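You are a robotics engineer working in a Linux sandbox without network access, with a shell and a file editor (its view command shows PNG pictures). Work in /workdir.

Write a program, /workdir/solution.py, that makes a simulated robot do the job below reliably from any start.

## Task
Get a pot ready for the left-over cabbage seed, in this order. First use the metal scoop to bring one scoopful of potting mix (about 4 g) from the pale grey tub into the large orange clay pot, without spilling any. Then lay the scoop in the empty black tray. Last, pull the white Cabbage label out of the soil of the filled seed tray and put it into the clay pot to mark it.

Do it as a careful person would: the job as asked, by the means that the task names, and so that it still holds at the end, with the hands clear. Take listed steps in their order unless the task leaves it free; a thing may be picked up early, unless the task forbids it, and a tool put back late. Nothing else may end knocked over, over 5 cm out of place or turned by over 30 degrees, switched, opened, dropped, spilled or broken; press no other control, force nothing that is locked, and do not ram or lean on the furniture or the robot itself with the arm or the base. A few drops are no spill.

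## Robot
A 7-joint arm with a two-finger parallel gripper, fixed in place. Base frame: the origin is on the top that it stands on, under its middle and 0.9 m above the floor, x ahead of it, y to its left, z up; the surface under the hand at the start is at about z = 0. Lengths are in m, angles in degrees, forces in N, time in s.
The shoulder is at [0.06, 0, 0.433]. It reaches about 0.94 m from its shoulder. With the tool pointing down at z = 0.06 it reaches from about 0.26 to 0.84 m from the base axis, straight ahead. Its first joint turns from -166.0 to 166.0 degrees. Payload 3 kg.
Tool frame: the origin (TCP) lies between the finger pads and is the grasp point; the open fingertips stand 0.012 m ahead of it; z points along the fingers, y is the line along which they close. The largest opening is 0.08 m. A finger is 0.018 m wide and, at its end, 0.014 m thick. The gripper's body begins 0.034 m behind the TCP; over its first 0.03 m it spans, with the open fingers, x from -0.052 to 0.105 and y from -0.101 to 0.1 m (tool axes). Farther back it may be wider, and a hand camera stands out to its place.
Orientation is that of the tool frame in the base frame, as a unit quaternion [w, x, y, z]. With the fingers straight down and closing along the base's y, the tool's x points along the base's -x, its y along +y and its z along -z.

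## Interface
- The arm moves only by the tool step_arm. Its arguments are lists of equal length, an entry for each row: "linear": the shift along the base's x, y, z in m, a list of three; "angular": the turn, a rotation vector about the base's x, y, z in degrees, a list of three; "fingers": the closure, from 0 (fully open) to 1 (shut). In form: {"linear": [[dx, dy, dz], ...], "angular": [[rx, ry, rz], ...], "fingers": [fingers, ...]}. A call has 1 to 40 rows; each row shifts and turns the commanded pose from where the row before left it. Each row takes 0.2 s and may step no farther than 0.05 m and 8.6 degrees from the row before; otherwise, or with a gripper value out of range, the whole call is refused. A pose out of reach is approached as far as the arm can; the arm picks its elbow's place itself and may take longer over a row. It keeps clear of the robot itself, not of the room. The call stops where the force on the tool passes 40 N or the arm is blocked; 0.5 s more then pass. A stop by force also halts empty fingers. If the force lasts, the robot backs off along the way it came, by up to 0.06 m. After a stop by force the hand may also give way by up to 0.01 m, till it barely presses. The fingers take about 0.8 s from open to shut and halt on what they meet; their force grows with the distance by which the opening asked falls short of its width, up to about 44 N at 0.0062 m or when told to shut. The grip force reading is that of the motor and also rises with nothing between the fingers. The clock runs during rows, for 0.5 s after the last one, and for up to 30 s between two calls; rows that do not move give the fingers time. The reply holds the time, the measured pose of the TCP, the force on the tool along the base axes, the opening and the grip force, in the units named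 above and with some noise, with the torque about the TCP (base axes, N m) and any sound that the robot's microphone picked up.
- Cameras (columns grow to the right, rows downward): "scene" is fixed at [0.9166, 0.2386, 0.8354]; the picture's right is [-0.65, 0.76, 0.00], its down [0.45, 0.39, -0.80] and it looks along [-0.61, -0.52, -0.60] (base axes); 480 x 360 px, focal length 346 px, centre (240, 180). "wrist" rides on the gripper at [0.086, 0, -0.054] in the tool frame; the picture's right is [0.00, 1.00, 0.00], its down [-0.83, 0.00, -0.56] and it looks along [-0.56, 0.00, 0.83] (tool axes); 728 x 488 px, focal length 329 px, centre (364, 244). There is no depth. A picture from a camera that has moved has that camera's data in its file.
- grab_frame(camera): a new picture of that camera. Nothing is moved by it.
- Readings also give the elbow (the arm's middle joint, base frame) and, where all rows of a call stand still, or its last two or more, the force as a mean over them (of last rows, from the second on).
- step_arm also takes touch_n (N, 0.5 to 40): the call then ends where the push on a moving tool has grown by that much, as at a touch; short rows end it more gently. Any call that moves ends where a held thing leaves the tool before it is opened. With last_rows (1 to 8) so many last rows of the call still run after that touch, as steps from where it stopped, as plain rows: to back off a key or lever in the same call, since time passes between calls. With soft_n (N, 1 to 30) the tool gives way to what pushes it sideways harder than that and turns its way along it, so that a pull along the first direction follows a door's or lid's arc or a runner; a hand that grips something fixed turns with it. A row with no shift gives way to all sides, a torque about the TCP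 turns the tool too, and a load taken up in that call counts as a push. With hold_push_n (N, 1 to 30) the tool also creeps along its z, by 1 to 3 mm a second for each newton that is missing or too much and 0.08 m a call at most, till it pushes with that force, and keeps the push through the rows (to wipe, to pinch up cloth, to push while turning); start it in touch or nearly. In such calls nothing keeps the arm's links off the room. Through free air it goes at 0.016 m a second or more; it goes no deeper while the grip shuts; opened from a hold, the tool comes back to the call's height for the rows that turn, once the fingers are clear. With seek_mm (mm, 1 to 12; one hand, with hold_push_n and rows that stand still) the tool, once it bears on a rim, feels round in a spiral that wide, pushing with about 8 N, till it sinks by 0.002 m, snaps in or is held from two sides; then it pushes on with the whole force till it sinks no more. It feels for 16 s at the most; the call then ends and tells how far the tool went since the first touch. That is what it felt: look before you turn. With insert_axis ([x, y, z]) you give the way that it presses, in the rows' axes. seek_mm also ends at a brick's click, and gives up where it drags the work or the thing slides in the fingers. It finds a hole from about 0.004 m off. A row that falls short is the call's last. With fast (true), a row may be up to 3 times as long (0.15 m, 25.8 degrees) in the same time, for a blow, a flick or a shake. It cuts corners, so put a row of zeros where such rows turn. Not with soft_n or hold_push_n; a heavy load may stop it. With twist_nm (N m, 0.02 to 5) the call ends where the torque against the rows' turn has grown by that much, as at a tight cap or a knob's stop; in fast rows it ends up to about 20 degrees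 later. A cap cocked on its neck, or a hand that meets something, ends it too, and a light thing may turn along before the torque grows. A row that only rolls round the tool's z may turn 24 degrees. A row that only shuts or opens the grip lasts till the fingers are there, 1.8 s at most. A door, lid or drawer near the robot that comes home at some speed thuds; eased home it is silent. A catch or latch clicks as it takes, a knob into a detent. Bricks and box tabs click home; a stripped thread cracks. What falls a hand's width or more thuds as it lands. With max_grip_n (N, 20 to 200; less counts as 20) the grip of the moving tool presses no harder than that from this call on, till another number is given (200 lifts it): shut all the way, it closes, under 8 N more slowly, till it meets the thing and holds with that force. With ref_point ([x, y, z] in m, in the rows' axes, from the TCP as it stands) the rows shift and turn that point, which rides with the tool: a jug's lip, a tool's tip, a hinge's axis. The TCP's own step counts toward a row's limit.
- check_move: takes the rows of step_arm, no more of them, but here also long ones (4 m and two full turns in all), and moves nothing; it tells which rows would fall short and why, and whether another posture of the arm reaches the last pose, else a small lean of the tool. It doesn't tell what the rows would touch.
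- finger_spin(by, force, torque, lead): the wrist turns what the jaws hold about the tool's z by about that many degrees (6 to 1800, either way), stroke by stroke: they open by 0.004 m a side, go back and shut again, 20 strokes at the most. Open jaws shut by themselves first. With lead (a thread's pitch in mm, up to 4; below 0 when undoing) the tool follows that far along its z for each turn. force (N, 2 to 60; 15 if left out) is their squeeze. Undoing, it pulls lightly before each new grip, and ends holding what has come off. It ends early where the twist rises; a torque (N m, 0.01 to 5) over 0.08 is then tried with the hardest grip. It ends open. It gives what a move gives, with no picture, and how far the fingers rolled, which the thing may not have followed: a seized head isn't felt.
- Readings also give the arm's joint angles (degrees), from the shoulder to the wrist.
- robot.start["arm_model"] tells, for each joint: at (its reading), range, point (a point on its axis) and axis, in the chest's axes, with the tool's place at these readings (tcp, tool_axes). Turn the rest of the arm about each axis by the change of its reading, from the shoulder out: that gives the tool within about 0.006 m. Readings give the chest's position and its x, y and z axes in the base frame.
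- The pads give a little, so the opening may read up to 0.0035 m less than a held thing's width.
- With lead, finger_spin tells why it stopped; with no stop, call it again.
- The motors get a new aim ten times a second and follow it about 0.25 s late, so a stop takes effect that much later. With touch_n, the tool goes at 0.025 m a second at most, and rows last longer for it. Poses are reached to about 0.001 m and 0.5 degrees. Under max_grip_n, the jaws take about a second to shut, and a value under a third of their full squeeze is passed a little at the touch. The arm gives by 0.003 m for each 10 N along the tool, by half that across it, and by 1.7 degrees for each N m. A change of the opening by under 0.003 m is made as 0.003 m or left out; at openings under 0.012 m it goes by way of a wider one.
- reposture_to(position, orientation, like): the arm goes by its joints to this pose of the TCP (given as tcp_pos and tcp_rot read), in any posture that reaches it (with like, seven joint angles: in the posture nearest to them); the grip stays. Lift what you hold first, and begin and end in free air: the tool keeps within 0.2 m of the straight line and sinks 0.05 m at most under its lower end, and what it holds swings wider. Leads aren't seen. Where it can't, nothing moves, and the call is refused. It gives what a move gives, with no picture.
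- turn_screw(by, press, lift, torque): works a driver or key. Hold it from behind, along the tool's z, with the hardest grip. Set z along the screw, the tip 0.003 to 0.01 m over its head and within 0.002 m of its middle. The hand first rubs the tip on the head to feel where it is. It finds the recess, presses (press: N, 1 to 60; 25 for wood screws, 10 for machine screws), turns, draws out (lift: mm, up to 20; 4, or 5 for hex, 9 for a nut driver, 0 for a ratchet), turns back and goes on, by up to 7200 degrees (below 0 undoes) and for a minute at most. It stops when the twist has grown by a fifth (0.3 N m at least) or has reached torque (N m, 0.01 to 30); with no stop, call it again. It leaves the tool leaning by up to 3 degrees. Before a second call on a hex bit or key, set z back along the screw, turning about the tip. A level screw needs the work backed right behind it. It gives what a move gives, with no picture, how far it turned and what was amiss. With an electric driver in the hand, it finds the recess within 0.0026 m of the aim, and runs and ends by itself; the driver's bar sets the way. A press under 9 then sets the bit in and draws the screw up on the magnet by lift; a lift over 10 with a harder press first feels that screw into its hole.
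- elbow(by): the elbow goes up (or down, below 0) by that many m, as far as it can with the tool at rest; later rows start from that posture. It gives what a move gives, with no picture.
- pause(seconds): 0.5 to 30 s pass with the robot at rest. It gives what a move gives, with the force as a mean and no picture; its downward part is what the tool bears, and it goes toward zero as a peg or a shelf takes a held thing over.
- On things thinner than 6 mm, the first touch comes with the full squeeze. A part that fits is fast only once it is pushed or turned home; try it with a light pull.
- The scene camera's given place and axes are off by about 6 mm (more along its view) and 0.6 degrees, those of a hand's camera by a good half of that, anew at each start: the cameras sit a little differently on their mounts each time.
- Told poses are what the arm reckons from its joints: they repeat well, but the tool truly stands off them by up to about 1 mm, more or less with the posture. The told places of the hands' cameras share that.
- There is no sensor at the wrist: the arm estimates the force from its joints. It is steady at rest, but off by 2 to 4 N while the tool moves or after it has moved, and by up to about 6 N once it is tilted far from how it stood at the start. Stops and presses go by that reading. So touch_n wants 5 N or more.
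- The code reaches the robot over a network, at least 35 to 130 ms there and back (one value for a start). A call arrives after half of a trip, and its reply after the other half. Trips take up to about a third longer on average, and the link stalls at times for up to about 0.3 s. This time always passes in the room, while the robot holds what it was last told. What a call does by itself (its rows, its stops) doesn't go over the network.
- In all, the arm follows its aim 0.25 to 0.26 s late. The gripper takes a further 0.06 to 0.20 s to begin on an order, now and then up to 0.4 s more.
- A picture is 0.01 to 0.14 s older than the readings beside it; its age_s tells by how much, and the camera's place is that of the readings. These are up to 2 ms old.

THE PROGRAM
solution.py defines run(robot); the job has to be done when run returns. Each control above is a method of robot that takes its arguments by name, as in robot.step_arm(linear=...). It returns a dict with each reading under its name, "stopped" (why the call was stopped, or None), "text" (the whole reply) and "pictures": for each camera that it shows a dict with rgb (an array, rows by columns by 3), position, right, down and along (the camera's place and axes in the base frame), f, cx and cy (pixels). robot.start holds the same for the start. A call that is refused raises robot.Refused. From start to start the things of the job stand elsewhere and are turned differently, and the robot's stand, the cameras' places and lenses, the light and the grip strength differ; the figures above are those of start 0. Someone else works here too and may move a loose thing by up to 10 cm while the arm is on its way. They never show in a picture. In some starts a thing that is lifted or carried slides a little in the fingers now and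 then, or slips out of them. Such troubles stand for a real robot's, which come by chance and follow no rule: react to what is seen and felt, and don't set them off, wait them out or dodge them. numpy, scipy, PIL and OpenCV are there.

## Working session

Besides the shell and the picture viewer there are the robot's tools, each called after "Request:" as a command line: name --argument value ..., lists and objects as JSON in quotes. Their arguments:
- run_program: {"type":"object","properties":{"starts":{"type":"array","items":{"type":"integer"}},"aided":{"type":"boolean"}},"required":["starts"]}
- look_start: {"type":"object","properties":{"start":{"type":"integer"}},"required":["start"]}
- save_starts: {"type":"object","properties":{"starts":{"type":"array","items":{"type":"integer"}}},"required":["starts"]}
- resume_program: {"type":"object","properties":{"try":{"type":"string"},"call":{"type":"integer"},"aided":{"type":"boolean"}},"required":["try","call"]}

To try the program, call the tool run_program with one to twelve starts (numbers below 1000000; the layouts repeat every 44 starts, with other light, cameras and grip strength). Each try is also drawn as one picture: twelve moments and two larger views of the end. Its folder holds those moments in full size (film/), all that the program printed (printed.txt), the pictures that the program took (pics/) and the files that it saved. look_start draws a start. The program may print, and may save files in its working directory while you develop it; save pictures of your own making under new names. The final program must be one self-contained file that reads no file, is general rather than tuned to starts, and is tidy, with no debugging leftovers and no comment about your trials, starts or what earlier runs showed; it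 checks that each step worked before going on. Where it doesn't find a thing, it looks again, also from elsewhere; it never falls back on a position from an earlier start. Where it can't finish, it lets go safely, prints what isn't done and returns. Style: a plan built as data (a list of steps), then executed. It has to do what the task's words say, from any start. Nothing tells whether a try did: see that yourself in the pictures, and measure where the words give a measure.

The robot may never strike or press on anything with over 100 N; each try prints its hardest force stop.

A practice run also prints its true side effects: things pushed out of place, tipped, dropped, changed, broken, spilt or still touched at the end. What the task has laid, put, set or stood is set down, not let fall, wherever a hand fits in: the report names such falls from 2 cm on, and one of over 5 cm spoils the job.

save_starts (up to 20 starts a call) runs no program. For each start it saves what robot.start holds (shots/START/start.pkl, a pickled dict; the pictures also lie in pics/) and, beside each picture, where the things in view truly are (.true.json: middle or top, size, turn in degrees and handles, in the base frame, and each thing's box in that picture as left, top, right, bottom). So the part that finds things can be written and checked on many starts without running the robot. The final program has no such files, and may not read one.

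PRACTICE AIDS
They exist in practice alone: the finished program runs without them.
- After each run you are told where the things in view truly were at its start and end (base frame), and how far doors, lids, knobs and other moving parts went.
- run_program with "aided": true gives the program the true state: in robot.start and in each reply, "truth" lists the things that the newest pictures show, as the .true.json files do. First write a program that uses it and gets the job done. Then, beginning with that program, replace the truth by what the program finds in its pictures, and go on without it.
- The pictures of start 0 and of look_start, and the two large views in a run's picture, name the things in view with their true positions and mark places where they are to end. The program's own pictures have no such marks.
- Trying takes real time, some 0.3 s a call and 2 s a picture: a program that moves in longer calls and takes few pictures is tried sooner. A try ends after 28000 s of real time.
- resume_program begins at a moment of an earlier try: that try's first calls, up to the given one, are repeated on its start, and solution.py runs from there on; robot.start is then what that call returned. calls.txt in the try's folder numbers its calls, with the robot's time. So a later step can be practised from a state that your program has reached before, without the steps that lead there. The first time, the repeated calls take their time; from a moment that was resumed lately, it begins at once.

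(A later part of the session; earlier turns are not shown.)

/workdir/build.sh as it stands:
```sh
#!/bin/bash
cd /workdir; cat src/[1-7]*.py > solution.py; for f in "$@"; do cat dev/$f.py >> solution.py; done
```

```bash
cd /workdir; cat src/70_job.py
```

```text
# ---------------------------------------------------------------- what the robot knows of the job

FOUND, READY, SCOOP_HELD, FILLED = 'things found', 'scoop within reach', 'scoop in hand', 'scoop filled'
POURED, LAID, LABEL_READY, LABEL_HELD = 'mix in the pot', 'scoop in the tray', 'label within reach', 'label in hand'
MARKED, TIDY, CLEAR = 'label in the pot', 'seed tray in its place', 'hand clear'
SCOOPFUL = 4.1
SURVEY = [(0, 0.55), (30, 0.62), (0, 0.27), (-30, 0.62), (50, 0.27), (-50, 0.27), (75, 0.55), (-75, 0.55),
          (115, 0.45), (-115, 0.45)]  # bearing from the tub and distance of the spots to look at


class Job:
    """The arm, the places of the things, and what is done so far."""

    def __init__(self, robot):
        self.robot, self.arm = robot, Arm(robot)
        picture = self.picture()
        self.white = white_of(picture)
        self.mount = camera_mount(View(picture, self.white, np.eye(4)))
        self.scene, self.facts = {}, set()
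        self.holding, self.grip, self.taken_at, self.loaded = None, np.eye(4), None, False
        self.lip_height, self.digs = 0.026, 0
        self.seed_tray_home, self.slides = None, 0

    def picture(self):
        return self.robot.grab_frame(camera='wrist')['pictures']['wrist']

    def view(self):
        """A new picture; it also tells how a held scoop sits in the fingers now."""
        self.arm.wait(0.5)
        view = View(self.picture(), self.white, self.mount).hide_robot(self.arm.opening)
        if SCOOP_HELD in self.facts:
            fit = scoop_in_hand(view, self.grip)
            if fit.edge > 0.45:
                self.hold('scoop', inverse(fit.pose) @ view.tool)
            scoop = view.tool @ inverse(self.grip)
            view.hide(carry(scoop, SCOOP_BALLS[:-len(HANDLE), :3]))
            view.hide(carry(scoop, corners((-0.085, -0.011, -0.011), (0, 0.011, 0.011))))
        return view

    def load(self):
        view = self.view()
        return load_of(view, view.tool @ inverse(self.grip))

    def hold(self, name, grip):
        self.holding, self.grip = name, grip
        self.arm.held = riding(SCOOP_BALLS if name == 'scoop' else LABEL_BALLS, grip)

    def release(self, opening):
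        """Open the fingers and note where that leaves what they held."""
        if self.holding:
            self.scene[self.holding] = self.arm.pose @ inverse(self.grip)
        self.holding, self.loaded = None, False
        self.facts -= {READY, SCOOP_HELD, FILLED, LABEL_HELD}
        self.arm.open(opening)

    def travel(self, moves, then=None):
        """Go to the start of the best of some moves; a loaded scoop stays level on the way."""
        if self.loaded:
            return self.arm.glide(moves, self.scene)
        return self.arm.approach(moves, self.scene, then)

    def look_at(self, target, swing, back, height):
        """A view of a point from the robot's side or swung round it, as a list; empty if it can't be had."""
        bearing = heading(target - SHOULDER) + swing
        if SCOOP_HELD in self.facts:
            beside = shift(*target[:2]) @ shift(*unit(bearing + 90) * 0.14)
            moves = scoop_moves([[(0, max(0.28, height - 0.15), -10, 0)]], beside, self.grip)
        else:
            moves = looking_moves(target, bearing, back, height)
        try:
            self.travel(moves)
        except Unreachable:
            return []
        return [self.view()]

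    def locate(self, name, views, area, reach, seen=0.6, known=None):
        fit = found(LOOKS[name], views, area, reach, known) if views else None
        if fit and fit.holds(LOOKS[name], seen):
            self.scene[name] = fit.pose
            return True
        return False

    def find(self, name):
        """Look for a thing around its last place, from one side after another."""
        last = self.scene[name][:3, 3] * [1, 1, 0]
        known = None if name == 'scoop' else self.scene[name]
        near = np.hypot(*(last - SHOULDER)[:2]) < 0.4
        height = 0.55 if 'tray' in name else 0.33
        views = []
        for swing, reach in ((0, 0.14), (80, 0.2), (-80, 0.3), (180, 0.4)):
            views += self.look_at(last, swing + 180 * near, 0.1, min(0.62, height + reach - 0.14))
            if self.locate(name, views, shift(*last), (reach, reach), known=known):
                return views
        del self.scene[name]
        self.facts.discard(FOUND)
        raise Setback(f'the {name} is not to be seen')

    def lined_up(self, name, moves, then=None):
        """Go to the start of the best of some moves at a thing, and fit that move to what is seen from there."""
        return self.checked(name, moves[self.travel(moves, then)])

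    def checked(self, name, keys):
        """Look whether a thing is still in its place, and fit a move at it to what is seen."""
        place, grip = self.scene[name], self.grip
        fit = fitted(LOOKS[name], place, [self.view()])
        if fit.holds(LOOKS[name], 0.2):
            self.scene[name] = fit.pose
        elif fit.is_missing():
            self.rise()
            self.find(name)
            raise Setback(f'the {name} was not where it had been')
        adapted = levelled(self.scene[name]) @ inverse(levelled(place)) @ np.array(keys) @ inverse(grip) @ self.grip
        if np.linalg.norm((adapted - keys)[:, :3, 3], axis=1).max() > 0.02:
            raise Setback(f'the way to the {name} has changed')
        return list(adapted)

    def confirm(self, name):
        """A last look at a thing before the fingers go round it."""
        if fitted(LOOKS[name], self.scene[name], [self.view()], (0.0015, 0.001, 0, 4, 0, 0.5)).is_missing():
            raise Setback(f'the {name} was not where it had been')

    def reach_down(self, keys):
        if self.arm.move(keys, 0.01, touch_n=12) and np.linalg.norm((self.arm.pose - keys[-1])[:3, 3]) > 0.004:
            raise Setback('something was in the way of the hand')

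    def pinch(self, name, least, most):
        """Shut the fingers on a thing and check by their opening that they have it."""
        self.arm.set_fingers(1.0)
        if not least < self.arm.opening < most:
            self.arm.open(min(0.08, self.arm.opening + 0.025))
            raise Setback(f'the fingers missed the {name}')
        self.taken_at = self.arm.aim
        self.hold(name, inverse(self.scene[name]) @ self.arm.aim)

    def set_down(self, keys, opening):
        """Lower a held thing through two poses, to the second of them slowly and by touch, and let go."""
        self.reach_down(keys[:1])
        self.arm.move(keys[1:], 0.002, touch_n=7)
        self.release(opening)

    def slide(self, name, moves, depth):
        """Set the shut fingers on a thing, press by a depth beyond the touch, and take it along."""
        keys = self.lined_up(name, moves)
        self.arm.open(0)
        self.reach_down(keys[1:2])
        self.arm.move(lifted(keys[2], -0.008), 0.002, touch_n=6)
        press = shift(z=self.arm.pose[2, 3] - keys[2][2, 3] - depth)
        self.arm.move([press @ keys[2], press @ keys[3]], 0.006)
        self.scene[name] = keys[3] @ inverse(keys[2]) @ self.scene[name]
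        self.arm.move(keys[4:], 0.02)
        self.arm.open(0.044)

    def rise(self):
        if self.arm.aim[2, 3] < 0.3:
            self.arm.move(lifted(self.arm.aim, 0.12), 0.02)


# ---------------------------------------------------------------- the steps

def survey(job):
    """Look over the bench until all the things are found."""
    wanted = {'tub', 'pot', 'tray', 'seed tray'} | (set() if job.facts & {SCOOP_HELD, LAID} else {'scoop'})
    views, facing = [job.view()], heading(job.arm.pose[:3, 3] - SHOULDER)
    for count, (bearing, distance) in enumerate(SURVEY):
        if 'tub' in job.scene:
            facing = heading(job.scene['tub'][:3, 3] - SHOULDER)
        spot = SHOULDER * [1, 1, 0] + unit(facing + bearing) * distance
        views += job.look_at(spot, 0, 0.07, 0.65) if distance > 0.4 else job.look_at(spot, 180, 0.13, 0.5)
        for name in sorted((wanted | {'green pot'} if count >= 3 else {'tub'}) - set(job.scene)):
            job.locate(name, views, shift(0.25), (0.8, 1.0), seen=0.65)
        if wanted <= set(job.scene):
            return
    raise Setback('not found: ' + ', '.join(sorted(wanted - set(job.scene))))


def bring_scoop_into_reach(job):
    """Move the scoop, where it lies awkwardly, until its handle can be taken from behind."""
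    for moves_left in range(4, -1, -1):
        job.find('scoop')
        costs = taking_moves(job.scene).possible(job.scene, job.arm.joints, 900)[1]
        if headroom(job.scene['scoop'], job.scene) > 0.008 and (costs < 1).any():
            return
        if not moves_left:
            raise Setback('the scoop did not come into reach')
        try:
            fetch_scoop(job)
        except Unreachable:
            job.slide('scoop', drawing_moves(job.scene, job.arm.joints), 0.0005)


def grasp_scoop(job, moves, thinnest):
    """Shut the fingers on the handle at the third pose of a move; gives the move's poses."""
    keys = job.lined_up('scoop', moves)
    job.arm.open(0.044)
    job.reach_down(keys[1:2])
    job.confirm('scoop')
    job.reach_down(keys[2:3])
    job.pinch('scoop', thinnest, 0.026)
    return keys


def fetch_scoop(job):
    keys = grasp_scoop(job, fetching_moves(job.scene, job.arm.joints), 0.011)
    job.arm.move(keys[3:5], 0.025, 6)
    job.set_down(keys[5:7], 0.044)
    job.arm.move(keys[7:], 0.02)


def take_scoop(job):
    job.facts.discard(READY)
    keys = grasp_scoop(job, taking_moves(job.scene), 0.016)
    job.facts.add(SCOOP_HELD)
    job.arm.move(keys[:1], 0.02)


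def fill_scoop(job):
    """Dig until the bowl holds about a scoopful; what is too much or too little goes back."""
    while job.digs < 20:
        if job.loaded:
            tip_out(job, 'tub')
        job.view()
        if not (22 < dip_of(job.grip) < 45 and -0.066 < job.grip[0, 3] < -0.035):
            raise Shifted('the scoop has shifted in the fingers')
        grams = weigh(job, dig(job))
        if abs(grams - SCOOPFUL) < min(0.45 + 0.04 * job.digs, 0.75):
            return
        job.lip_height = np.clip(job.lip_height + np.clip((grams - SCOOPFUL) * 0.0009, -0.003, 0.003), 0.016, 0.04)
    raise Setback('no dig brought up a scoopful')


def dig(job):
    """Take up mix and hold it nose up over the tub; gives the last three poses of the way."""
    moves = scoop_moves([digging_path(job.lip_height, top) for top in (0.28, 0.34)], job.scene['tub'], job.grip)
    keys = job.lined_up('tub', moves, then=pouring_moves(job.scene, 'pot', job.grip))
    job.arm.move(keys[1:3], 0.03)
    keys = job.checked('tub', keys)
    job.arm.move(keys[2:4], 0.015)
    job.loaded, job.digs = True, job.digs + 1
    job.arm.move(keys[4:8], 0.006, 2)
    job.arm.move(keys[8:12], 0.015, 4)
    return keys[10:]


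def weigh(job, keys):
    """Rock the bowl back, farther each time, until the mix has spread out; judge it by the area that it covers."""
    level, rest, back = keys
    loads = []
    for pose in between(rest, back, 1, 1.51)[4:]:
        job.arm.move([pose, pose, rest], 0.03)
        grams, at_lip = job.load()
        loads.append(grams)
        if at_lip < 0.08 or not 0.3 < grams / SCOOPFUL < 1.7:
            break
    job.arm.move([level], 0.02, 4)
    return np.mean(sorted(loads)[-3:])


def tip_out(job, name):
    """Empty the scoop into a vessel, with its lip below the rim."""
    keys = job.lined_up(name, pouring_moves(job.scene, name, job.grip, (-140, -115, 115, 140)))
    job.arm.move(keys[1:3], 0.012, 4)
    keys = job.checked(name, keys)
    job.arm.move(keys[3:5], 0.008, 3)
    job.arm.move(keys[5:6], 0.008, 6)
    job.arm.wait(0.5)
    job.arm.move([keys[6], keys[1]], 0.03)
    if job.load()[0] > 0.25:
        raise Setback('mix is left in the scoop')
    job.loaded = False


def pour_into_pot(job):
    tip_out(job, 'pot')


def lay_scoop(job):
    keys = job.lined_up('tray', laying_moves(job.scene, job.grip))
    job.reach_down(keys[1:2])
    keys = job.checked('tray', keys)
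    job.set_down(keys[2:], 0.04)
    job.arm.move(keys[:1], 0.02)
    if not job.locate('scoop', [job.view()], shift(*job.scene['scoop'][:2, 3], TRAY_FLOOR), (0.05, 0.05)):
        job.find('scoop')
    outline = carry(inverse(job.scene['tray']) @ job.scene['scoop'], SCOOP_BALLS[:, :3])
    if (np.abs(outline[:, :2]) > TRAY_HALF[:2]).any():
        raise Setback('the scoop does not lie in the tray')


def find_label(job):
    views = job.find('seed tray')
    tray = job.scene['seed tray']
    ends = carry(tray, [(x, 0, SEED_TRAY_HEIGHT) for x in (-0.17, 0.17)])
    ends = sorted(ends, key=lambda end: -np.linalg.norm(end - SHOULDER))
    for end, swing in product(ends, (-25, 25, 70)):
        views += job.look_at(end, swing, 0.2, 0.3)
        if job.locate('label', views, tray, TRAY_HALF[:2] + 0.01, seen=1.2):
            middle = job.scene['label'][:3, 3] - [0, 0, 0.025]
            close = [view for swing in (0, -45, 45) for view in job.look_at(middle, swing, 0.17, 0.17)]
            if job.locate('label', close, shift(*middle[:2]), (0.03, 0.03), seen=1.5):
                job.scene['label'] = fitted(LOOKS['label'], job.scene['label'], close,
                                            (0.002, 0.002, 0.003, 2, 2, 5), count=400).pose
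                return
    raise Setback('the label is not to be seen')


def seed_tray_offset(job):
    return job.scene['seed tray'][:3, 3] - job.seed_tray_home if job.seed_tray_home is not None else np.zeros(3)


def bring_label_into_reach(job):
    """Slide the seed tray nearer if the label stands too far out."""
    find_label(job)
    while not len(pulling_moves(job.scene).possible(job.scene, job.arm.joints, 900)[0]):
        if np.linalg.norm(seed_tray_offset(job)) > 0.09 or job.slides == 4:
            raise Unreachable('the label stands out of reach')
        if job.seed_tray_home is None:
            job.seed_tray_home = job.scene['seed tray'][:3, 3]
        job.slides += 1
        pull = 0.075 * unit(heading(SHOULDER - job.scene['label'][:3, 3]))
        job.slide('seed tray', sliding_moves(job.scene, pull), 0.003)
        find_label(job)


def pull_label(job):
    job.facts.discard(LABEL_READY)
    moves = pulling_moves(job.scene)
    keys = moves[job.travel(moves)]
    job.confirm('label')
    job.arm.open(0.026)
    job.reach_down(keys[1:])
    job.pinch('label', 0.0003, 0.004)
    job.facts.add(LABEL_HELD)
    job.arm.move(keys[:1], 0.008)
    job.arm.move(lifted(keys[0], 0.02))


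def put_label_in_pot(job):
    keys = job.lined_up('pot', planting_moves(job.scene, job.grip))
    job.reach_down(keys[1:2])
    keys = job.checked('pot', keys)
    job.set_down(keys[2:], 0.014)
    job.arm.move(keys[:1], 0.02)
    job.arm.open(0.08)
    if label_shows_in(job.view(), job.scene['pot']):
        return
    for swing in (0, 90, -90):
        views = job.look_at(job.scene['pot'][:3, 3], swing, 0.1, 0.36)
        if any(label_shows_in(view, job.scene['pot']) for view in views):
            return
    raise Setback('the label does not show in the pot')


def restore_seed_tray(job):
    """Slide the seed tray back if it was drawn nearer."""
    if np.linalg.norm(seed_tray_offset(job)) > 0.02:
        job.slide('seed tray', sliding_moves(job.scene, -seed_tray_offset(job)), 0.003)
        job.arm.open(0.08)
        job.find('seed tray')
    if np.linalg.norm(seed_tray_offset(job)) > 0.02:
        raise Setback('the seed tray is not back in its place')


def move_clear(job):
    job.rise()


def put_back(job):
    """Set the held thing down where it was taken."""
    keys = lifted(job.taken_at, 0.13, 0.014, 0.001)
    job.travel(Moves(np.array(keys)[:, None], gap=0.001))
    job.set_down(keys[1:], job.arm.opening + 0.022)
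    job.arm.move(keys[:1], 0.02)


def recover(job, trouble):
    """After a setback: be rid of a grip that is lost or of no use, and make room."""
    if job.holding and not job.arm.held:
        job.release(0.044)
    if job.holding == 'scoop' and (isinstance(trouble, (Unreachable, Shifted)) or SCOOP_HELD not in job.facts):
        let_go(job)
    job.rise()


def let_go(job):
    """Give up with an empty hand."""
    with suppress(Setback):
        if job.loaded:
            tip_out(job, 'tub')
    with suppress(Setback):
        if job.arm.held:
            put_back(job)
    if job.arm.held:
        job.arm.move(lifted(job.arm.aim, -job.arm.aim[2, 3]), 0.002, touch_n=7)
        job.release(job.arm.opening + 0.022)
    job.rise()


# ---------------------------------------------------------------- the plan

@dataclass(frozen=True)
class Step:
    action: object
    result: str
    needless_after: tuple = ()
    attempts: int = 6


PLAN = [
    Step(survey, FOUND, (MARKED,), attempts=4),
    Step(bring_scoop_into_reach, READY, (SCOOP_HELD, LAID), attempts=12),
    Step(take_scoop, SCOOP_HELD, (LAID,), attempts=12),
    Step(fill_scoop, FILLED, (POURED,), attempts=12),
    Step(pour_into_pot, POURED),
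    Step(lay_scoop, LAID),
    Step(bring_label_into_reach, LABEL_READY, (LABEL_HELD, MARKED), attempts=8),
    Step(pull_label, LABEL_HELD, (MARKED,), attempts=8),
    Step(put_label_in_pot, MARKED, attempts=8),
    Step(restore_seed_tray, TIDY, attempts=4),
    Step(move_clear, CLEAR),
]


def open_steps(job):
    return [step for step in PLAN if not job.facts & {step.result, *step.needless_after}]


def run(robot):
    job, tried = Job(robot), Counter()
    while steps := open_steps(job):
        step = steps[0]
        if tried[step] == step.attempts:
            with suppress(Setback, robot.Refused):
                let_go(job)
            print('Not done:', ', '.join(step.result for step in steps))
            return
        tried[step] += 1
        try:
            step.action(job)
            job.facts.add(step.result)
        except (Setback, robot.Refused) as trouble:
            print(f'{step.action.__name__}: {trouble}')
            with suppress(Setback, robot.Refused):
                recover(job, trouble)
    print('Done.')
```

```bash
cd /workdir; cat dev/lg.sh dev/trace.py dev/resume.py dev/exp6.py; ls runs/026_start12 runs/026_start12/film; cat runs/026_start12/printed.txt | cut -c1-220 | grep -v '^\S* *\[\[\|^\S* *\[ \|^\S* *\[-\|^\S* *[-0-9.e+]*\]' | head -80
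```

```text
#!/bin/bash
# lg.sh run [from-pattern] : short log
sed -n "/${2:-.}/,\$p" /workdir/runs/$1/log.txt | awk '/^PIC/{p=$2;next} /^ load/{next} /^   t/{if(/stopped|left the/){sub(/\[[^]]*\] F/,"F");print substr($0,1,170)};next}{print p, substr($0,1,118)}'


# ---- dev tracing
import builtins,time,os,pickle
_log=open('log.txt','w')
def log(*a):builtins.print(*a,file=_log,flush=True)
def print(*a):
    log('!!',*a);builtins.print(*a)
def _p(P):return '[%.4f %.4f %.4f y%.1f p%.1f r%.1f]'%(*P[:3,3],heading(P[:3,0]),np.degrees(np.arcsin(-np.clip(P[2,0],-1,1))),np.degrees(np.arctan2(P[2,1],P[2,2])))
_note=Arm.note
def note(s,l):
    log('   t',l['time_s'],l['tcp_pos'],l['joint angles'],'F',l['ft_force'],'w',l['gripper_width'],l['stopped'] or '',l.get('sound',''));return _note(s,l)
Arm.note=note
_N=[0]
_pic=Job.picture
def picture(s):
    _N[0]+=1;log('PIC',_N[0]);return _pic(s)
Job.picture=picture
def _name(l):return next((k for k,v in LOOKS.items() if v is l),'?')
def _fit(f):return '%s e%.2f t%.2f s%.2f'%(_p(f.pose),f.edge,f.tint,f.seen)
_found,_fitted,_depth=found,fitted,[0]
def found(l,*a):
    _depth[0]+=1;f=_found(l,*a);_depth[0]-=1;log(' found',_name(l),_fit(f));return f
def fitted(l,p,*a,**k):
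    f=_fitted(l,p,*a,**k)
    if not _depth[0] and _name(l)!='?':log(' fitted',_name(l),_fit(f),'moved %.1f'%(1e3*np.linalg.norm((f.pose-p)[:3,3])))
    return f
_hand=scoop_in_hand
def scoop_in_hand(v,g):
    f=_hand(v,g);D=inverse(handle_grip(.05,57,0,180)@inverse(v.tool)@f.pose)
    log(' hand',_fit(f),'grip',(inverse(f.pose)@v.tool)[:3,3].round(4),'dip %.1f'%np.degrees(np.arcsin(-(inverse(f.pose)@v.tool)[2,2])));return f
_load=load_of
def load_of(v,s):
    r=_load(v,s);log(' load %.2f g lip %.2f pitch %.1f'%(*r[:2],np.degrees(np.arcsin(-s[2,0]))));return r
_shows=label_shows_in
def label_shows_in(*a):
    r=_shows(*a);log(' label shows',r);return r
def _traced(f):
    def w(job,*a):
        log('##',f.__name__,a if a and isinstance(a[0],str) else '','t',job.arm.reading['time_s'],'lip %.4f'%job.lip_height);return f(job,*a)
    w.__name__=f.__name__;return w
fetch_scoop,tip_out,dig,put_back=map(_traced,(fetch_scoop,tip_out,dig,put_back))
Job.slide=_traced(Job.slide)
_weigh=weigh
def weigh(job,k):
    r=_weigh(job,k);log(' WEIGHT %.2f'%r,'lip %.4f'%job.lip_height,'pic',_N[0]);builtins.print('(w %.1f h %.0f)'%(r,job.lip_height*1e3),end=' ');return r
PLAN=[replace(s,action=_traced(s.action)) for s in PLAN]


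def resumed(robot, scene):
    r = robot.step_arm(linear=[[0, 0, 0]], angular=[[0, 0, 0]], fingers=[0.0])
    r = robot.pause(seconds=0.6)
    job = Job(robot)
    job.arm.reading, job.arm.fingers = r, 0.0
    job.arm.aim = job.arm.pose
    job.scene = dict(scene)
    job.facts = {FOUND, POURED, LAID}
    return job


S12 = {'tub': shift(.543, -.233), 'pot': shift(.808, -.449), 'tray': placed((.454, -.541, 0), -45),
       'seed tray': placed((.769, .012, 0), -36), 'green pot': shift(.778, -.707)}


_Job = Job
_run = run
def run(robot):
    global Job
    job = resumed(robot, S12)
    Job = lambda robot: job
    _run(robot)
runs/026_start12:
calls.txt
film
film.png
log.txt
pics
printed.txt
solution.py

runs/026_start12/film:
00_443s.png
01_472s.png
02_497s.png
03_552s.png
04_581s.png
05_614s.png
06_647s.png
07_682s.png
08_720s.png
09_798s.png
10_840s.png
11_853s.png
bring_label_into_reach: the label stands out of reach
bring_label_into_reach: the label stands out of reach
bring_label_into_reach: the label stands out of reach
bring_label_into_reach: the label stands out of reach
bring_label_into_reach: the label stands out of reach
bring_label_into_reach: the label stands out of reach
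bring_label_into_reach: the label stands out of reach
bring_label_into_reach: the label stands out of reach
Not done: label within reach, label in hand, label in the pot, seed tray in its place, hand clear
```

```bash
cd /workdir; cat runs/026_start12/calls.txt | sed -n '305,400p' | cut -c1-200
```

```text
305 440.1 s step_arm
306 442.3 s step_arm
307 443.3 s pause
308 443.4 s grab_frame
309 444.6 s step_arm
310 445.7 s pause
311 445.8 s grab_frame
312 446.4 s check_move
313 453.8 s step_arm
314 453.9 s check_move
315 454.9 s pause
316 455.0 s grab_frame
317 455.5 s check_move
318 457.1 s step_arm
319 457.1 s check_move
320 458.2 s pause
321 458.2 s grab_frame
322 458.6 s check_move
323 460.2 s step_arm
324 460.3 s check_move
325 461.3 s pause
326 461.4 s grab_frame
327 461.7 s check_move
328 463.9 s step_arm
329 463.9 s check_move
330 465.0 s pause
331 465.1 s grab_frame
332 465.5 s check_move
333 472.2 s step_arm
334 472.3 s check_move
335 473.4 s pause
336 473.4 s grab_frame
337 474.4 s check_move
338 476.3 s step_arm
339 476.4 s check_move
340 477.5 s pause
341 477.5 s grab_frame
342 479.2 s step_arm
343 483.6 s step_arm
344 486.3 s step_arm
345 489.6 s step_arm
346 491.4 s step_arm
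347 492.8 s step_arm
348 493.0 s check_move
349 496.0 s step_arm
350 496.0 s check_move
351 497.1 s pause
352 497.2 s grab_frame
353 497.6 s check_move
354 500.1 s step_arm
355 500.2 s check_move
356 501.3 s pause
357 501.3 s grab_frame
358 501.7 s check_move
359 503.3 s step_arm
360 503.3 s check_move
361 504.4 s pause
362 504.5 s grab_frame
363 504.8 s check_move
364 506.4 s step_arm
365 506.4 s check_move
366 507.5 s pause
367 507.6 s grab_frame
368 507.8 s check_move
369 509.9 s step_arm
370 510.0 s check_move
371 511.1 s pause
372 511.1 s grab_frame
373 511.5 s check_move
374 518.5 s step_arm
375 518.5 s check_move
376 519.6 s pause
377 519.7 s grab_frame
378 520.5 s check_move
379 522.8 s step_arm
380 522.9 s check_move
381 524.0 s pause
382 524.0 s grab_frame
383 525.5 s step_arm
384 529.9 s step_arm
385 532.5 s step_arm
386 535.8 s step_arm
387 537.6 s step_arm
388 538.9 s step_arm
389 539.2 s check_move
390 541.7 s step_arm
391 541.8 s check_move
392 542.8 s pause
393 542.9 s grab_frame
394 543.3 s check_move
395 545.6 s step_arm
396 545.7 s check_move
397 546.8 s pause
398 546.8 s grab_frame
399 547.2 s check_move
400 548.6 s step_arm
```

```bash
cd /workdir; grep -n '^   t\|^##\|found seed\|fitted label\|fitted seed' runs/026_start12/log.txt | cut -c1-230 | head -70
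```

```text
2:## bring_label_into_reach  t 445.7 lip 0.0260
3:   t 453.8 [0.7223, -0.0271, 0.4715] [-7.9, 27.8, 0.5, 72.9, 16.4, 90.6, 33.9] F [-1.7, -1.0, -1.0] w 0.08  
4:   t 454.9 [0.7226, -0.0268, 0.4716] [-7.9, 27.9, 0.6, 72.8, 16.6, 90.7, 33.9] F [-1.2, -2.1, -1.8] w 0.08  
6: found seed tray [0.7696 0.0093 0.0000 y-35.9 p-0.0 r0.0] e0.83 t0.97 s0.84
7:   t 457.1 [0.8151, -0.0342, 0.3394] [0.6, 39.2, -3.5, 76.3, -1.4, 58.2, 29.8] F [-1.0, 1.2, 1.9] w 0.08  
8:   t 458.2 [0.8151, -0.0345, 0.3397] [0.6, 39.1, -3.5, 76.5, -1.4, 57.9, 29.9] F [-1.4, 2.7, 1.1] w 0.08  
11:   t 460.2 [0.9047, -0.1207, 0.252] [-16.1, 61.3, 9.6, 57.4, 20.1, 40.7, 17.4] F [-2.3, -0.1, -2.6] w 0.08  
12:   t 461.3 [0.9044, -0.1207, 0.2528] [-16.1, 61.1, 9.5, 57.6, 20.0, 40.5, 17.5] F [-1.9, 0.3, -2.9] w 0.08  
14:   t 463.9 [0.9085, -0.0511, 0.2529] [10.1, 57.9, -18.8, 69.1, 16.2, 24.6, 79.6] F [0.2, -0.2, -1.3] w 0.08  
15:   t 465.0 [0.9084, -0.0514, 0.2529] [10.1, 57.9, -18.8, 69.1, 16.1, 24.7, 79.6] F [-0.7, -0.7, -1.4] w 0.08  
17:   t 472.2 [0.9025, -0.1145, 0.2529] [-24.0, 59.0, 22.9, 68.4, -22.6, 25.8, -76.5] F [-1.2, -0.6, -1.7] w 0.08  
18:   t 473.4 [0.9025, -0.1142, 0.2525] [-23.9, 59.0, 22.8, 68.4, -22.5, 25.8, -76.3] F [-0.9, -0.5, -1.6] w 0.08  
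21: fitted label [0.9894 -0.0915 0.1414 y147.9 p-2.0 r-0.2] e1.02 t0.99 s3.00 moved 1.1
22:## slide ('seed tray', Moves(keys=array([[[[-8.09836143e-01,  5.86656135e-01,  9.91763241e-17,
306:   t 476.3 [0.7698, 0.0091, 0.2043] [-14.7, 45.9, 19.1, 87.0, -18.0, 50.0, -53.5] F [-2.1, 0.2, -2.1] w 0.08  
307:   t 477.5 [0.7699, 0.009, 0.204] [-14.7, 46.0, 19.2, 86.9, -18.0, 50.1, -53.7] F [-1.3, 0.2, -1.9] w 0.08  
309: fitted seed tray [0.7703 0.0095 0.0000 y-35.6 p-0.0 r0.0] e0.84 t0.97 s0.28 moved 0.7
310:   t 479.2 [0.77, 0.0089, 0.2039] [-14.7, 46.0, 19.1, 86.9, -17.9, 50.1, -53.3] F [-1.0, -0.9, -2.2] w 0.0  
311:   t 483.6 [0.7708, 0.0089, 0.1061] [-13.6, 57.2, 17.7, 82.6, -21.7, 43.7, -52.1] F [0.0, 0.3, 1.1] w 0.0  
312:   t 486.3 [0.7713, 0.0084, 0.0942] [-13.3, 58.7, 17.3, 81.6, -21.8, 43.1, -52.1] F [0.5, 1.3, 1.2] w 0.0 stopped in row 10: the force on the tool changed by as much as was asked; the commanded pose now lies on the row's line,
313:   t 489.6 [0.6981, 0.0162, 0.0943] [-15.1, 48.3, 16.6, 102.8, -23.7, 32.2, -47.9] F [6.1, 2.3, 3.6] w 0.0  
314:   t 491.4 [0.6947, 0.0161, 0.2036] [-18.9, 34.9, 21.6, 107.4, -18.6, 41.2, -51.0] F [0.0, -0.3, -1.7] w 0.0  
315:   t 492.8 [0.695, 0.0161, 0.2038] [-18.9, 34.9, 21.6, 107.4, -18.6, 41.2, -51.0] F [-0.5, 0.0, -1.3] w 0.0443  
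316:   t 496.0 [0.6637, 0.016, 0.4743] [-10.1, 19.9, 14.1, 83.6, -4.0, 92.8, 2.8] F [-2.1, 1.5, 0.6] w 0.0443  
317:   t 497.1 [0.6638, 0.0158, 0.474] [-10.1, 20.0, 14.1, 83.5, -4.0, 93.0, 2.6] F [-2.2, 1.5, 0.5] w 0.0443  
319: found seed tray [0.7692 0.0105 0.0000 y144.1 p-0.0 r0.0] e0.90 t0.98 s0.88
320:   t 500.1 [0.815, -0.0333, 0.3395] [-7.0, 39.2, 7.2, 76.5, -9.6, 58.4, 33.8] F [-0.1, 0.7, -1.9] w 0.0443  
321:   t 501.3 [0.815, -0.0334, 0.3397] [-7.0, 39.2, 7.2, 76.5, -9.6, 58.3, 33.8] F [0.1, 0.8, -1.6] w 0.0443  
324:   t 503.3 [0.8053, -0.1641, 0.3304] [-29.1, 47.4, 18.3, 66.2, 10.7, 67.6, -0.1] F [-1.3, 2.0, -1.2] w 0.0443  
325:   t 504.4 [0.8053, -0.1638, 0.3305] [-29.1, 47.4, 18.3, 66.2, 10.6, 67.6, 0.0] F [-1.0, 0.8, -0.1] w 0.0443  
328:   t 506.4 [0.902, -0.1189, 0.2516] [-19.3, 61.0, 15.0, 59.3, 14.3, 39.3, 19.4] F [0.7, 0.8, -0.7] w 0.0443  
329:   t 507.5 [0.9019, -0.1191, 0.2521] [-19.4, 60.9, 15.0, 59.4, 14.3, 39.2, 19.3] F [0.4, 0.2, -0.5] w 0.0443  
331:   t 509.9 [0.9056, -0.0501, 0.253] [7.7, 56.5, -15.0, 70.7, 10.9, 23.4, 82.1] F [-0.8, -1.5, -1.1] w 0.0443  
332:   t 511.1 [0.9055, -0.0504, 0.2526] [7.6, 56.5, -15.0, 70.7, 10.9, 23.5, 82.0] F [-0.8, -1.7, -1.4] w 0.0443  
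334:   t 518.5 [0.9002, -0.1127, 0.2526] [-27.3, 60.0, 27.9, 68.7, -29.8, 26.9, -72.6] F [-0.5, 0.1, -0.8] w 0.0443  
335:   t 519.6 [0.9002, -0.1126, 0.2525] [-27.3, 60.0, 27.9, 68.7, -29.7, 26.9, -72.5] F [-0.3, 0.2, -0.7] w 0.0443  
338: fitted label [0.9875 -0.0903 0.1418 y147.9 p-0.6 r-0.2] e0.99 t0.98 s3.00 moved 0.3
339:## slide ('seed tray', Moves(keys=array([[[[ 8.09862888e-01, -5.86619214e-01, -9.91795994e-17,
623:   t 522.8 [0.7692, 0.0104, 0.2037] [-16.1, 46.3, 21.1, 87.0, -19.8, 50.3, -32.4] F [-0.4, -0.8, -0.7] w 0.0443  
624:   t 524.0 [0.7694, 0.0107, 0.2038] [-16.1, 46.4, 21.1, 86.9, -19.8, 50.4, -32.5] F [-1.3, -1.0, -0.7] w 0.0443  
626: fitted seed tray [0.7696 0.0100 0.0000 y144.4 p-0.0 r0.0] e0.79 t0.97 s0.30 moved 0.7
627:   t 525.5 [0.7694, 0.0106, 0.2037] [-16.1, 46.4, 21.1, 86.9, -19.8, 50.4, -32.5] F [-1.3, -1.0, -0.4] w 0.0  
628:   t 529.9 [0.7694, 0.0099, 0.1062] [-13.7, 56.9, 17.8, 83.2, -21.9, 43.3, -31.7] F [-0.1, 1.1, 0.6] w 0.0  
629:   t 532.5 [0.769, 0.0094, 0.0944] [-13.4, 58.3, 17.4, 82.4, -22.0, 42.6, -31.7] F [-1.3, 1.4, 0.4] w 0.0 stopped in row 10: the force on the tool changed by as much as was asked; the commanded pose now lies on the row's line,
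630:   t 535.8 [0.6981, 0.0161, 0.0942] [-15.2, 48.3, 16.7, 102.8, -23.8, 32.1, -28.2] F [2.5, -1.2, 4.3] w 0.0  
631:   t 537.6 [0.6951, 0.0173, 0.2038] [-18.8, 34.9, 21.5, 107.4, -18.6, 41.1, -31.3] F [0.6, 2.2, -1.2] w 0.0  
632:   t 538.9 [0.6954, 0.0174, 0.2039] [-18.8, 34.9, 21.5, 107.4, -18.6, 41.1, -31.3] F [0.8, 1.9, -1.2] w 0.0443  
633:   t 541.7 [0.6635, 0.0167, 0.4746] [-12.3, 20.2, 17.0, 83.5, -4.9, 93.1, 3.1] F [-0.3, -0.5, -2.9] w 0.0443  
634:   t 542.8 [0.6636, 0.0166, 0.4743] [-12.3, 20.3, 17.0, 83.4, -4.9, 93.2, 3.1] F [-0.1, -0.6, -3.0] w 0.0443  
636: found seed tray [0.7690 0.0104 0.0000 y144.1 p-0.0 r0.0] e0.88 t0.97 s0.88
637:   t 545.6 [0.8149, -0.0333, 0.339] [-9.2, 39.5, 10.2, 76.4, -11.6, 58.7, 34.7] F [1.2, -0.6, -0.5] w 0.0443  
638:   t 546.8 [0.8149, -0.0336, 0.3394] [-9.3, 39.5, 10.2, 76.4, -11.7, 58.6, 34.6] F [1.1, -0.1, -0.6] w 0.0443  
641:   t 548.6 [0.8055, -0.1639, 0.3311] [-30.8, 47.7, 21.2, 66.5, 8.3, 67.0, 0.5] F [0.5, 0.4, -1.2] w 0.0443  
642:   t 549.8 [0.8055, -0.1638, 0.3308] [-30.8, 47.7, 21.1, 66.6, 8.2, 67.0, 0.6] F [-0.7, 0.8, -1.8] w 0.0443  
645:   t 551.7 [0.9029, -0.1194, 0.2524] [-20.7, 61.4, 17.3, 59.2, 11.7, 38.9, 20.3] F [-1.0, -1.2, -1.0] w 0.0443  
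646:   t 552.9 [0.9028, -0.1195, 0.2525] [-20.7, 61.3, 17.3, 59.3, 11.6, 38.8, 20.2] F [-1.1, -1.1, -1.0] w 0.0443  
648:   t 555.3 [0.9068, -0.0503, 0.2533] [6.6, 56.6, -13.6, 70.1, 8.1, 23.8, 83.5] F [-0.9, 0.3, 0.0] w 0.0443  
649:   t 556.4 [0.9068, -0.0503, 0.2529] [6.6, 56.6, -13.6, 70.1, 8.1, 23.8, 83.4] F [-0.9, 0.2, 0.3] w 0.0443  
651:   t 564.0 [0.9009, -0.1133, 0.2523] [-27.9, 60.5, 28.9, 68.4, -30.9, 27.2, -72.5] F [1.4, -1.7, -1.3] w 0.0443  
652:   t 565.1 [0.901, -0.1133, 0.2527] [-27.8, 60.4, 28.8, 68.4, -30.9, 27.1, -72.3] F [2.0, -1.3, -1.6] w 0.0443  
655: fitted label [0.9871 -0.0901 0.1418 y147.9 p-0.8 r-0.2] e1.01 t0.99 s3.00 moved 0.4
656:## slide ('seed tray', Moves(keys=array([[[[ 8.09976164e-01, -5.86462798e-01, -9.91934717e-17,
940:   t 568.4 [0.7694, 0.0106, 0.2038] [-16.8, 46.6, 22.0, 86.7, -20.8, 50.8, -32.1] F [-1.7, 0.9, 0.3] w 0.0443  
941:   t 569.5 [0.7695, 0.0103, 0.2039] [-16.8, 46.7, 22.1, 86.6, -20.8, 50.9, -32.3] F [-1.0, 1.8, 0.6] w 0.0443  
943: fitted seed tray [0.7695 0.0100 0.0000 y144.4 p-0.0 r0.0] e0.80 t0.97 s0.30 moved 0.6
944:   t 571.0 [0.7695, 0.0102, 0.2039] [-16.8, 46.7, 22.1, 86.6, -20.8, 50.9, -32.2] F [-1.3, 1.6, 0.7] w 0.0  
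945:   t 575.5 [0.7703, 0.011, 0.106] [-15.2, 57.7, 19.9, 82.5, -24.5, 44.3, -30.5] F [-0.7, 0.1, -0.4] w 0.0  
946:   t 577.9 [0.7703, 0.0108, 0.0942] [-14.8, 59.1, 19.5, 81.6, -24.7, 43.6, -30.5] F [0.4, 2.3, 0.5] w 0.0 stopped in row 9: the force on the tool changed by as much as was asked; the commanded pose now lies on the row's line, 
947:   t 581.2 [0.6975, 0.016, 0.0941] [-17.1, 48.7, 18.7, 102.6, -26.5, 32.8, -26.2] F [5.7, 1.7, 3.7] w 0.0  
948:   t 583.0 [0.6953, 0.0162, 0.2036] [-20.9, 35.5, 23.8, 107.2, -20.8, 41.8, -29.7] F [-0.9, 0.2, -1.4] w 0.0  
```

View /workdir/runs/026_start12/film.png

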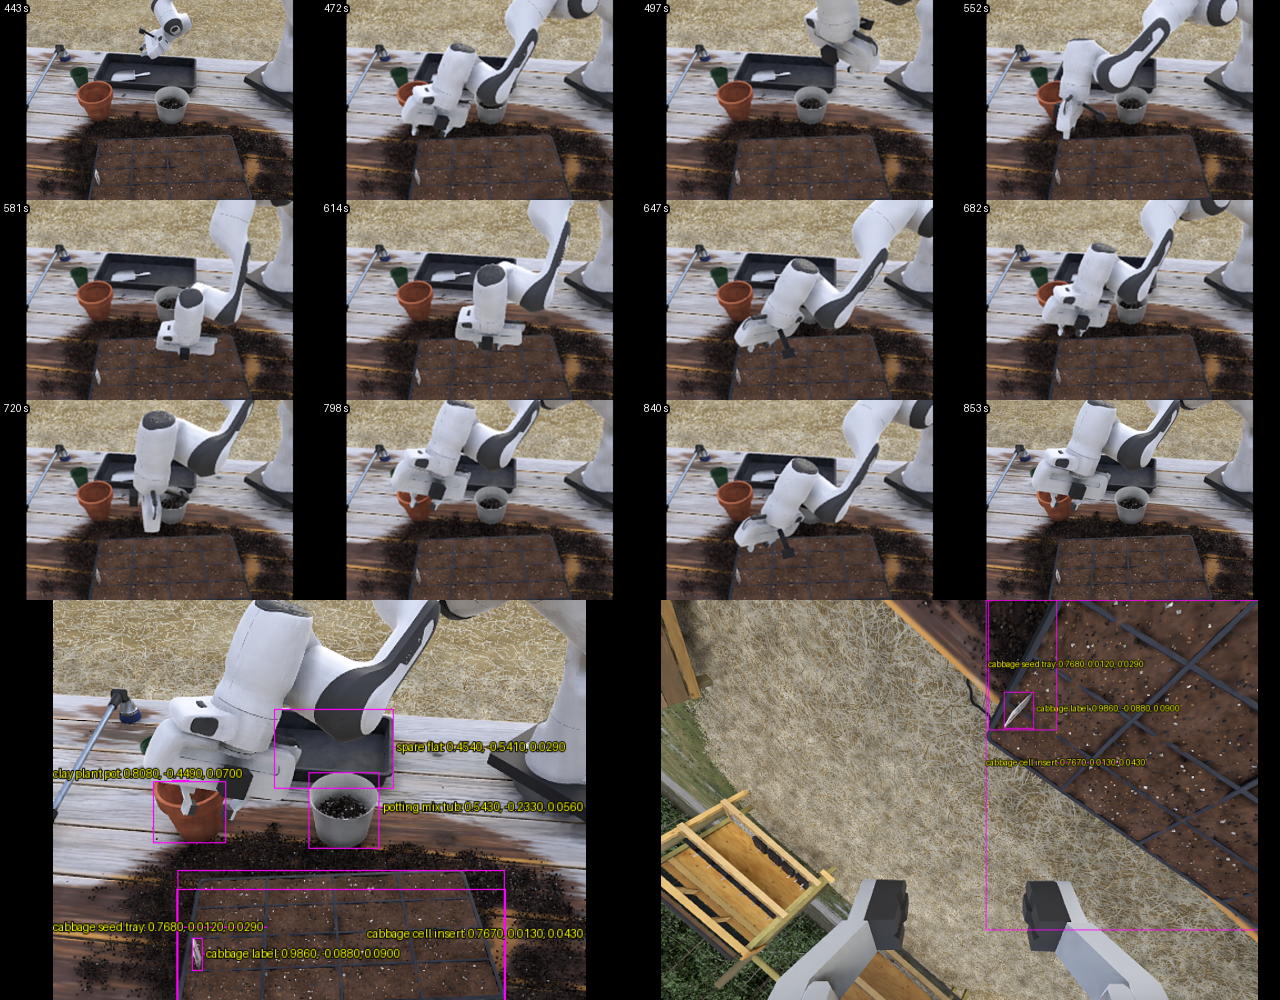

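```bash
cd /workdir; sed -i 's/sliding_moves(job.scene, pull), 0.003)/sliding_moves(job.scene, pull), 0.0065)/; s/-seed_tray_offset(job)), 0.003)/-seed_tray_offset(job)), 0.0065)/' src/70_job.py; sed -i "s/a if a and isinstance(a\[0\],str) else ''/a[0] if a and isinstance(a[0],str) else ''/" dev/trace.py; ./build.sh trace resume exp6; grep -n '0.0065' solution.py
```

```text
1389:        job.slide('seed tray', sliding_moves(job.scene, pull), 0.0065)
1425:        job.slide('seed tray', sliding_moves(job.scene, -seed_tray_offset(job)), 0.0065)
```

Request:
resume_program --try "024_start12" --call 308

```text
start 12: the program ran to its end; ended at 674 s after 193 calls; force stops 0; side effects: none; picture: runs/027_start12/film.png
truly, at the start (base frame, m): potting scoop middle [0.227, -0.141, 0.021], turned -66.0 degrees; potting mix tub middle [0.544, -0.232, 0.056], turned 34.0 degrees; clay plant pot middle [0.808, -0.449, 0.07], turned 146.0 degrees; spare flat middle [0.453, -0.537, 0.029], turned -45.0 degrees; cabbage label middle [0.988, -0.089, 0.09], turned -36.0 degrees
truly, at the end (base frame, m): potting scoop middle [0.546, -0.574, 0.025], turned 150.0 degrees; potting mix tub middle [0.543, -0.233, 0.056], turned 34.0 degrees; clay plant pot middle [0.808, -0.449, 0.07], turned 146.0 degrees; spare flat middle [0.454, -0.541, 0.029], turned -45.0 degrees; cabbage cell insert middle [0.774, 0.009, 0.043], turned -36.0 degrees
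truly, parts that move: wand valve turns from 0 (shut) to 90 (open) degrees: -0 at the start, -0 to -0 on the way, -0 at the end
pull_label: it slipped out of the fingers
Done.
```

```bash
cd /workdir; dev/lg.sh 027_start12 | cut -c1-150 | grep -v 'found label' | head -70; grep -n '^   t' runs/027_start12/log.txt | cut -c1-150 | sed -n '12,22p'
```

```text
1 ## bring_label_into_reach  t 445.7 lip 0.0260
2  found seed tray [0.7696 0.0093 0.0000 y-35.9 p-0.0 r0.0] e0.82 t0.98 s0.83
6  fitted label [0.9894 -0.0915 0.1413 y147.8 p-2.3 r-0.1] e1.01 t0.99 s3.00 moved 1.1
6 ## slide seed tray t 473.1 lip 0.0260
7  fitted seed tray [0.7701 0.0095 0.0000 y-35.6 p-0.0 r0.0] e0.88 t0.96 s0.28 moved 0.5
   t 485.9 [0.7696, 0.0088, 0.0941] F [-0.1, -0.5, -0.3] w 0.0 stopped in row 10: the force on the tool changed by as much as was asked; the commanded
8  found seed tray [0.7545 0.0118 0.0000 y144.0 p-0.0 r0.0] e0.90 t0.97 s0.88
13  fitted label [0.9726 -0.0887 0.1414 y147.8 p-0.8 r-0.2] e1.00 t0.98 s3.00 moved 0.8
13 ## slide seed tray t 520.6 lip 0.0260
14  fitted seed tray [0.7503 0.0148 0.0000 y144.2 p-0.0 r0.0] e0.79 t0.97 s0.30 moved 5.2
   t 533.2 [0.7508, 0.0139, 0.0942] F [-1.1, 1.2, 1.3] w 0.0 stopped in row 9: the force on the tool changed by as much as was asked; the commanded po
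15  found seed tray [0.6804 0.0294 0.0000 y144.0 p0.0 r-0.0] e0.64 t0.98 s0.87
20  fitted label [0.9151 -0.0837 0.1417 y148.5 p-1.8 r-0.3] e1.04 t0.99 s3.00 moved 0.8
20 ## pull_label  t 562.4 lip 0.0260
21  fitted label [0.9146 -0.0833 0.1417 y149.7 p-1.8 r0.7] e0.85 t0.98 s1.00 moved 0.6
   t 579.5 [0.9139, -0.0875, 0.1726] F [-2.5, 1.4, -1.4] w 0.0 stopped in row 6: the held thing left the tool; the commanded pose is now the measured 
21 !! pull_label: it slipped out of the fingers
21 ## bring_label_into_reach  t 582.5 lip 0.0260
22  found seed tray [0.6896 0.0222 0.0000 y143.7 p0.0 r-0.0] e0.74 t0.98 s0.73
26  fitted label [0.9132 -0.0828 0.1416 y147.5 p1.3 r0.0] e1.04 t0.98 s3.00 moved 0.4
26 ## pull_label  t 605.4 lip 0.0260
27  fitted label [0.9122 -0.0833 0.1416 y146.7 p1.3 r7.5] e0.85 t0.96 s1.00 moved 1.1
27 ## put_label_in_pot  t 617.4 lip 0.0260
28  fitted pot [0.8097 -0.4515 0.0000 y0.0 p-0.0 r0.0] e0.88 t0.96 s0.46 moved 3.0
29  fitted pot [0.8137 -0.4504 0.0000 y0.0 p-0.0 r0.0] e0.42 t0.98 s0.81 moved 4.1
30  label shows False
31  label shows True
31 ## restore_seed_tray  t 646.7 lip 0.0260
31 ## slide seed tray t 646.7 lip 0.0260
32  fitted seed tray [0.6924 0.0206 0.0000 y143.8 p0.0 r-0.0] e0.86 t0.97 s0.41 moved 3.2
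   t 661.1 [0.6926, 0.02, 0.0942] F [-1.5, 1.2, 0.4] w 0.0 stopped in row 9: the force on the tool changed by as much as was asked; the commanded pose
33  found seed tray [0.7756 0.0056 0.0000 y143.7 p0.0 r-0.0] e0.87 t0.98 s0.84
33 ## move_clear  t 673.6 lip 0.0260
33 !! Done.
24:   t 477.2 [0.7695, 0.0086, 0.2045] [-14.9, 45.9, 19.3, 86.9, -17.7, 50.1, -53.5] F [-1.6, 1.2, -0.8] w 0.08  
27:   t 478.9 [0.7695, 0.0086, 0.2044] [-14.9, 45.9, 19.3, 86.9, -17.7, 50.1, -53.5] F [-1.6, 1.4, -0.8] w 0.0  
28:   t 483.4 [0.7698, 0.009, 0.1065] [-13.7, 57.0, 17.7, 83.0, -21.4, 43.4, -52.2] F [-0.7, 1.0, 0.8] w 0.0  
29:   t 485.9 [0.7696, 0.0088, 0.0941] [-13.4, 58.4, 17.3, 82.2, -21.6, 42.7, -52.1] F [-0.1, -0.5, -0.3] w 0.0 stopped in row 10: the force on the to
30:   t 489.5 [0.7013, 0.0156, 0.0942] [-14.9, 48.6, 16.4, 102.2, -23.6, 32.1, -48.2] F [10.3, 1.2, 8.3] w 0.0  
31:   t 491.3 [0.6951, 0.0162, 0.2041] [-18.7, 34.8, 21.4, 107.3, -18.5, 41.4, -51.3] F [-1.8, 0.4, -2.0] w 0.0  
32:   t 492.6 [0.6954, 0.0162, 0.2041] [-18.7, 34.9, 21.4, 107.3, -18.5, 41.4, -51.3] F [-1.9, 0.3, -1.5] w 0.044  
33:   t 495.9 [0.6634, 0.0153, 0.4743] [-9.8, 19.9, 13.8, 83.5, -4.0, 93.1, 2.7] F [-2.2, 1.7, -0.2] w 0.044  
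34:   t 497.1 [0.6634, 0.0154, 0.474] [-9.8, 20.1, 13.8, 83.4, -4.0, 93.2, 2.6] F [-1.9, 1.1, -0.8] w 0.044  
37:   t 499.8 [0.801, -0.033, 0.34] [-6.1, 36.2, 5.6, 81.3, -8.0, 56.5, 33.4] F [-0.3, 0.7, -1.8] w 0.044  
38:   t 500.9 [0.8003, -0.0327, 0.3393] [-6.2, 36.1, 5.6, 81.7, -8.1, 56.2, 33.3] F [-0.4, 0.5, -2.0] w 0.044  
```

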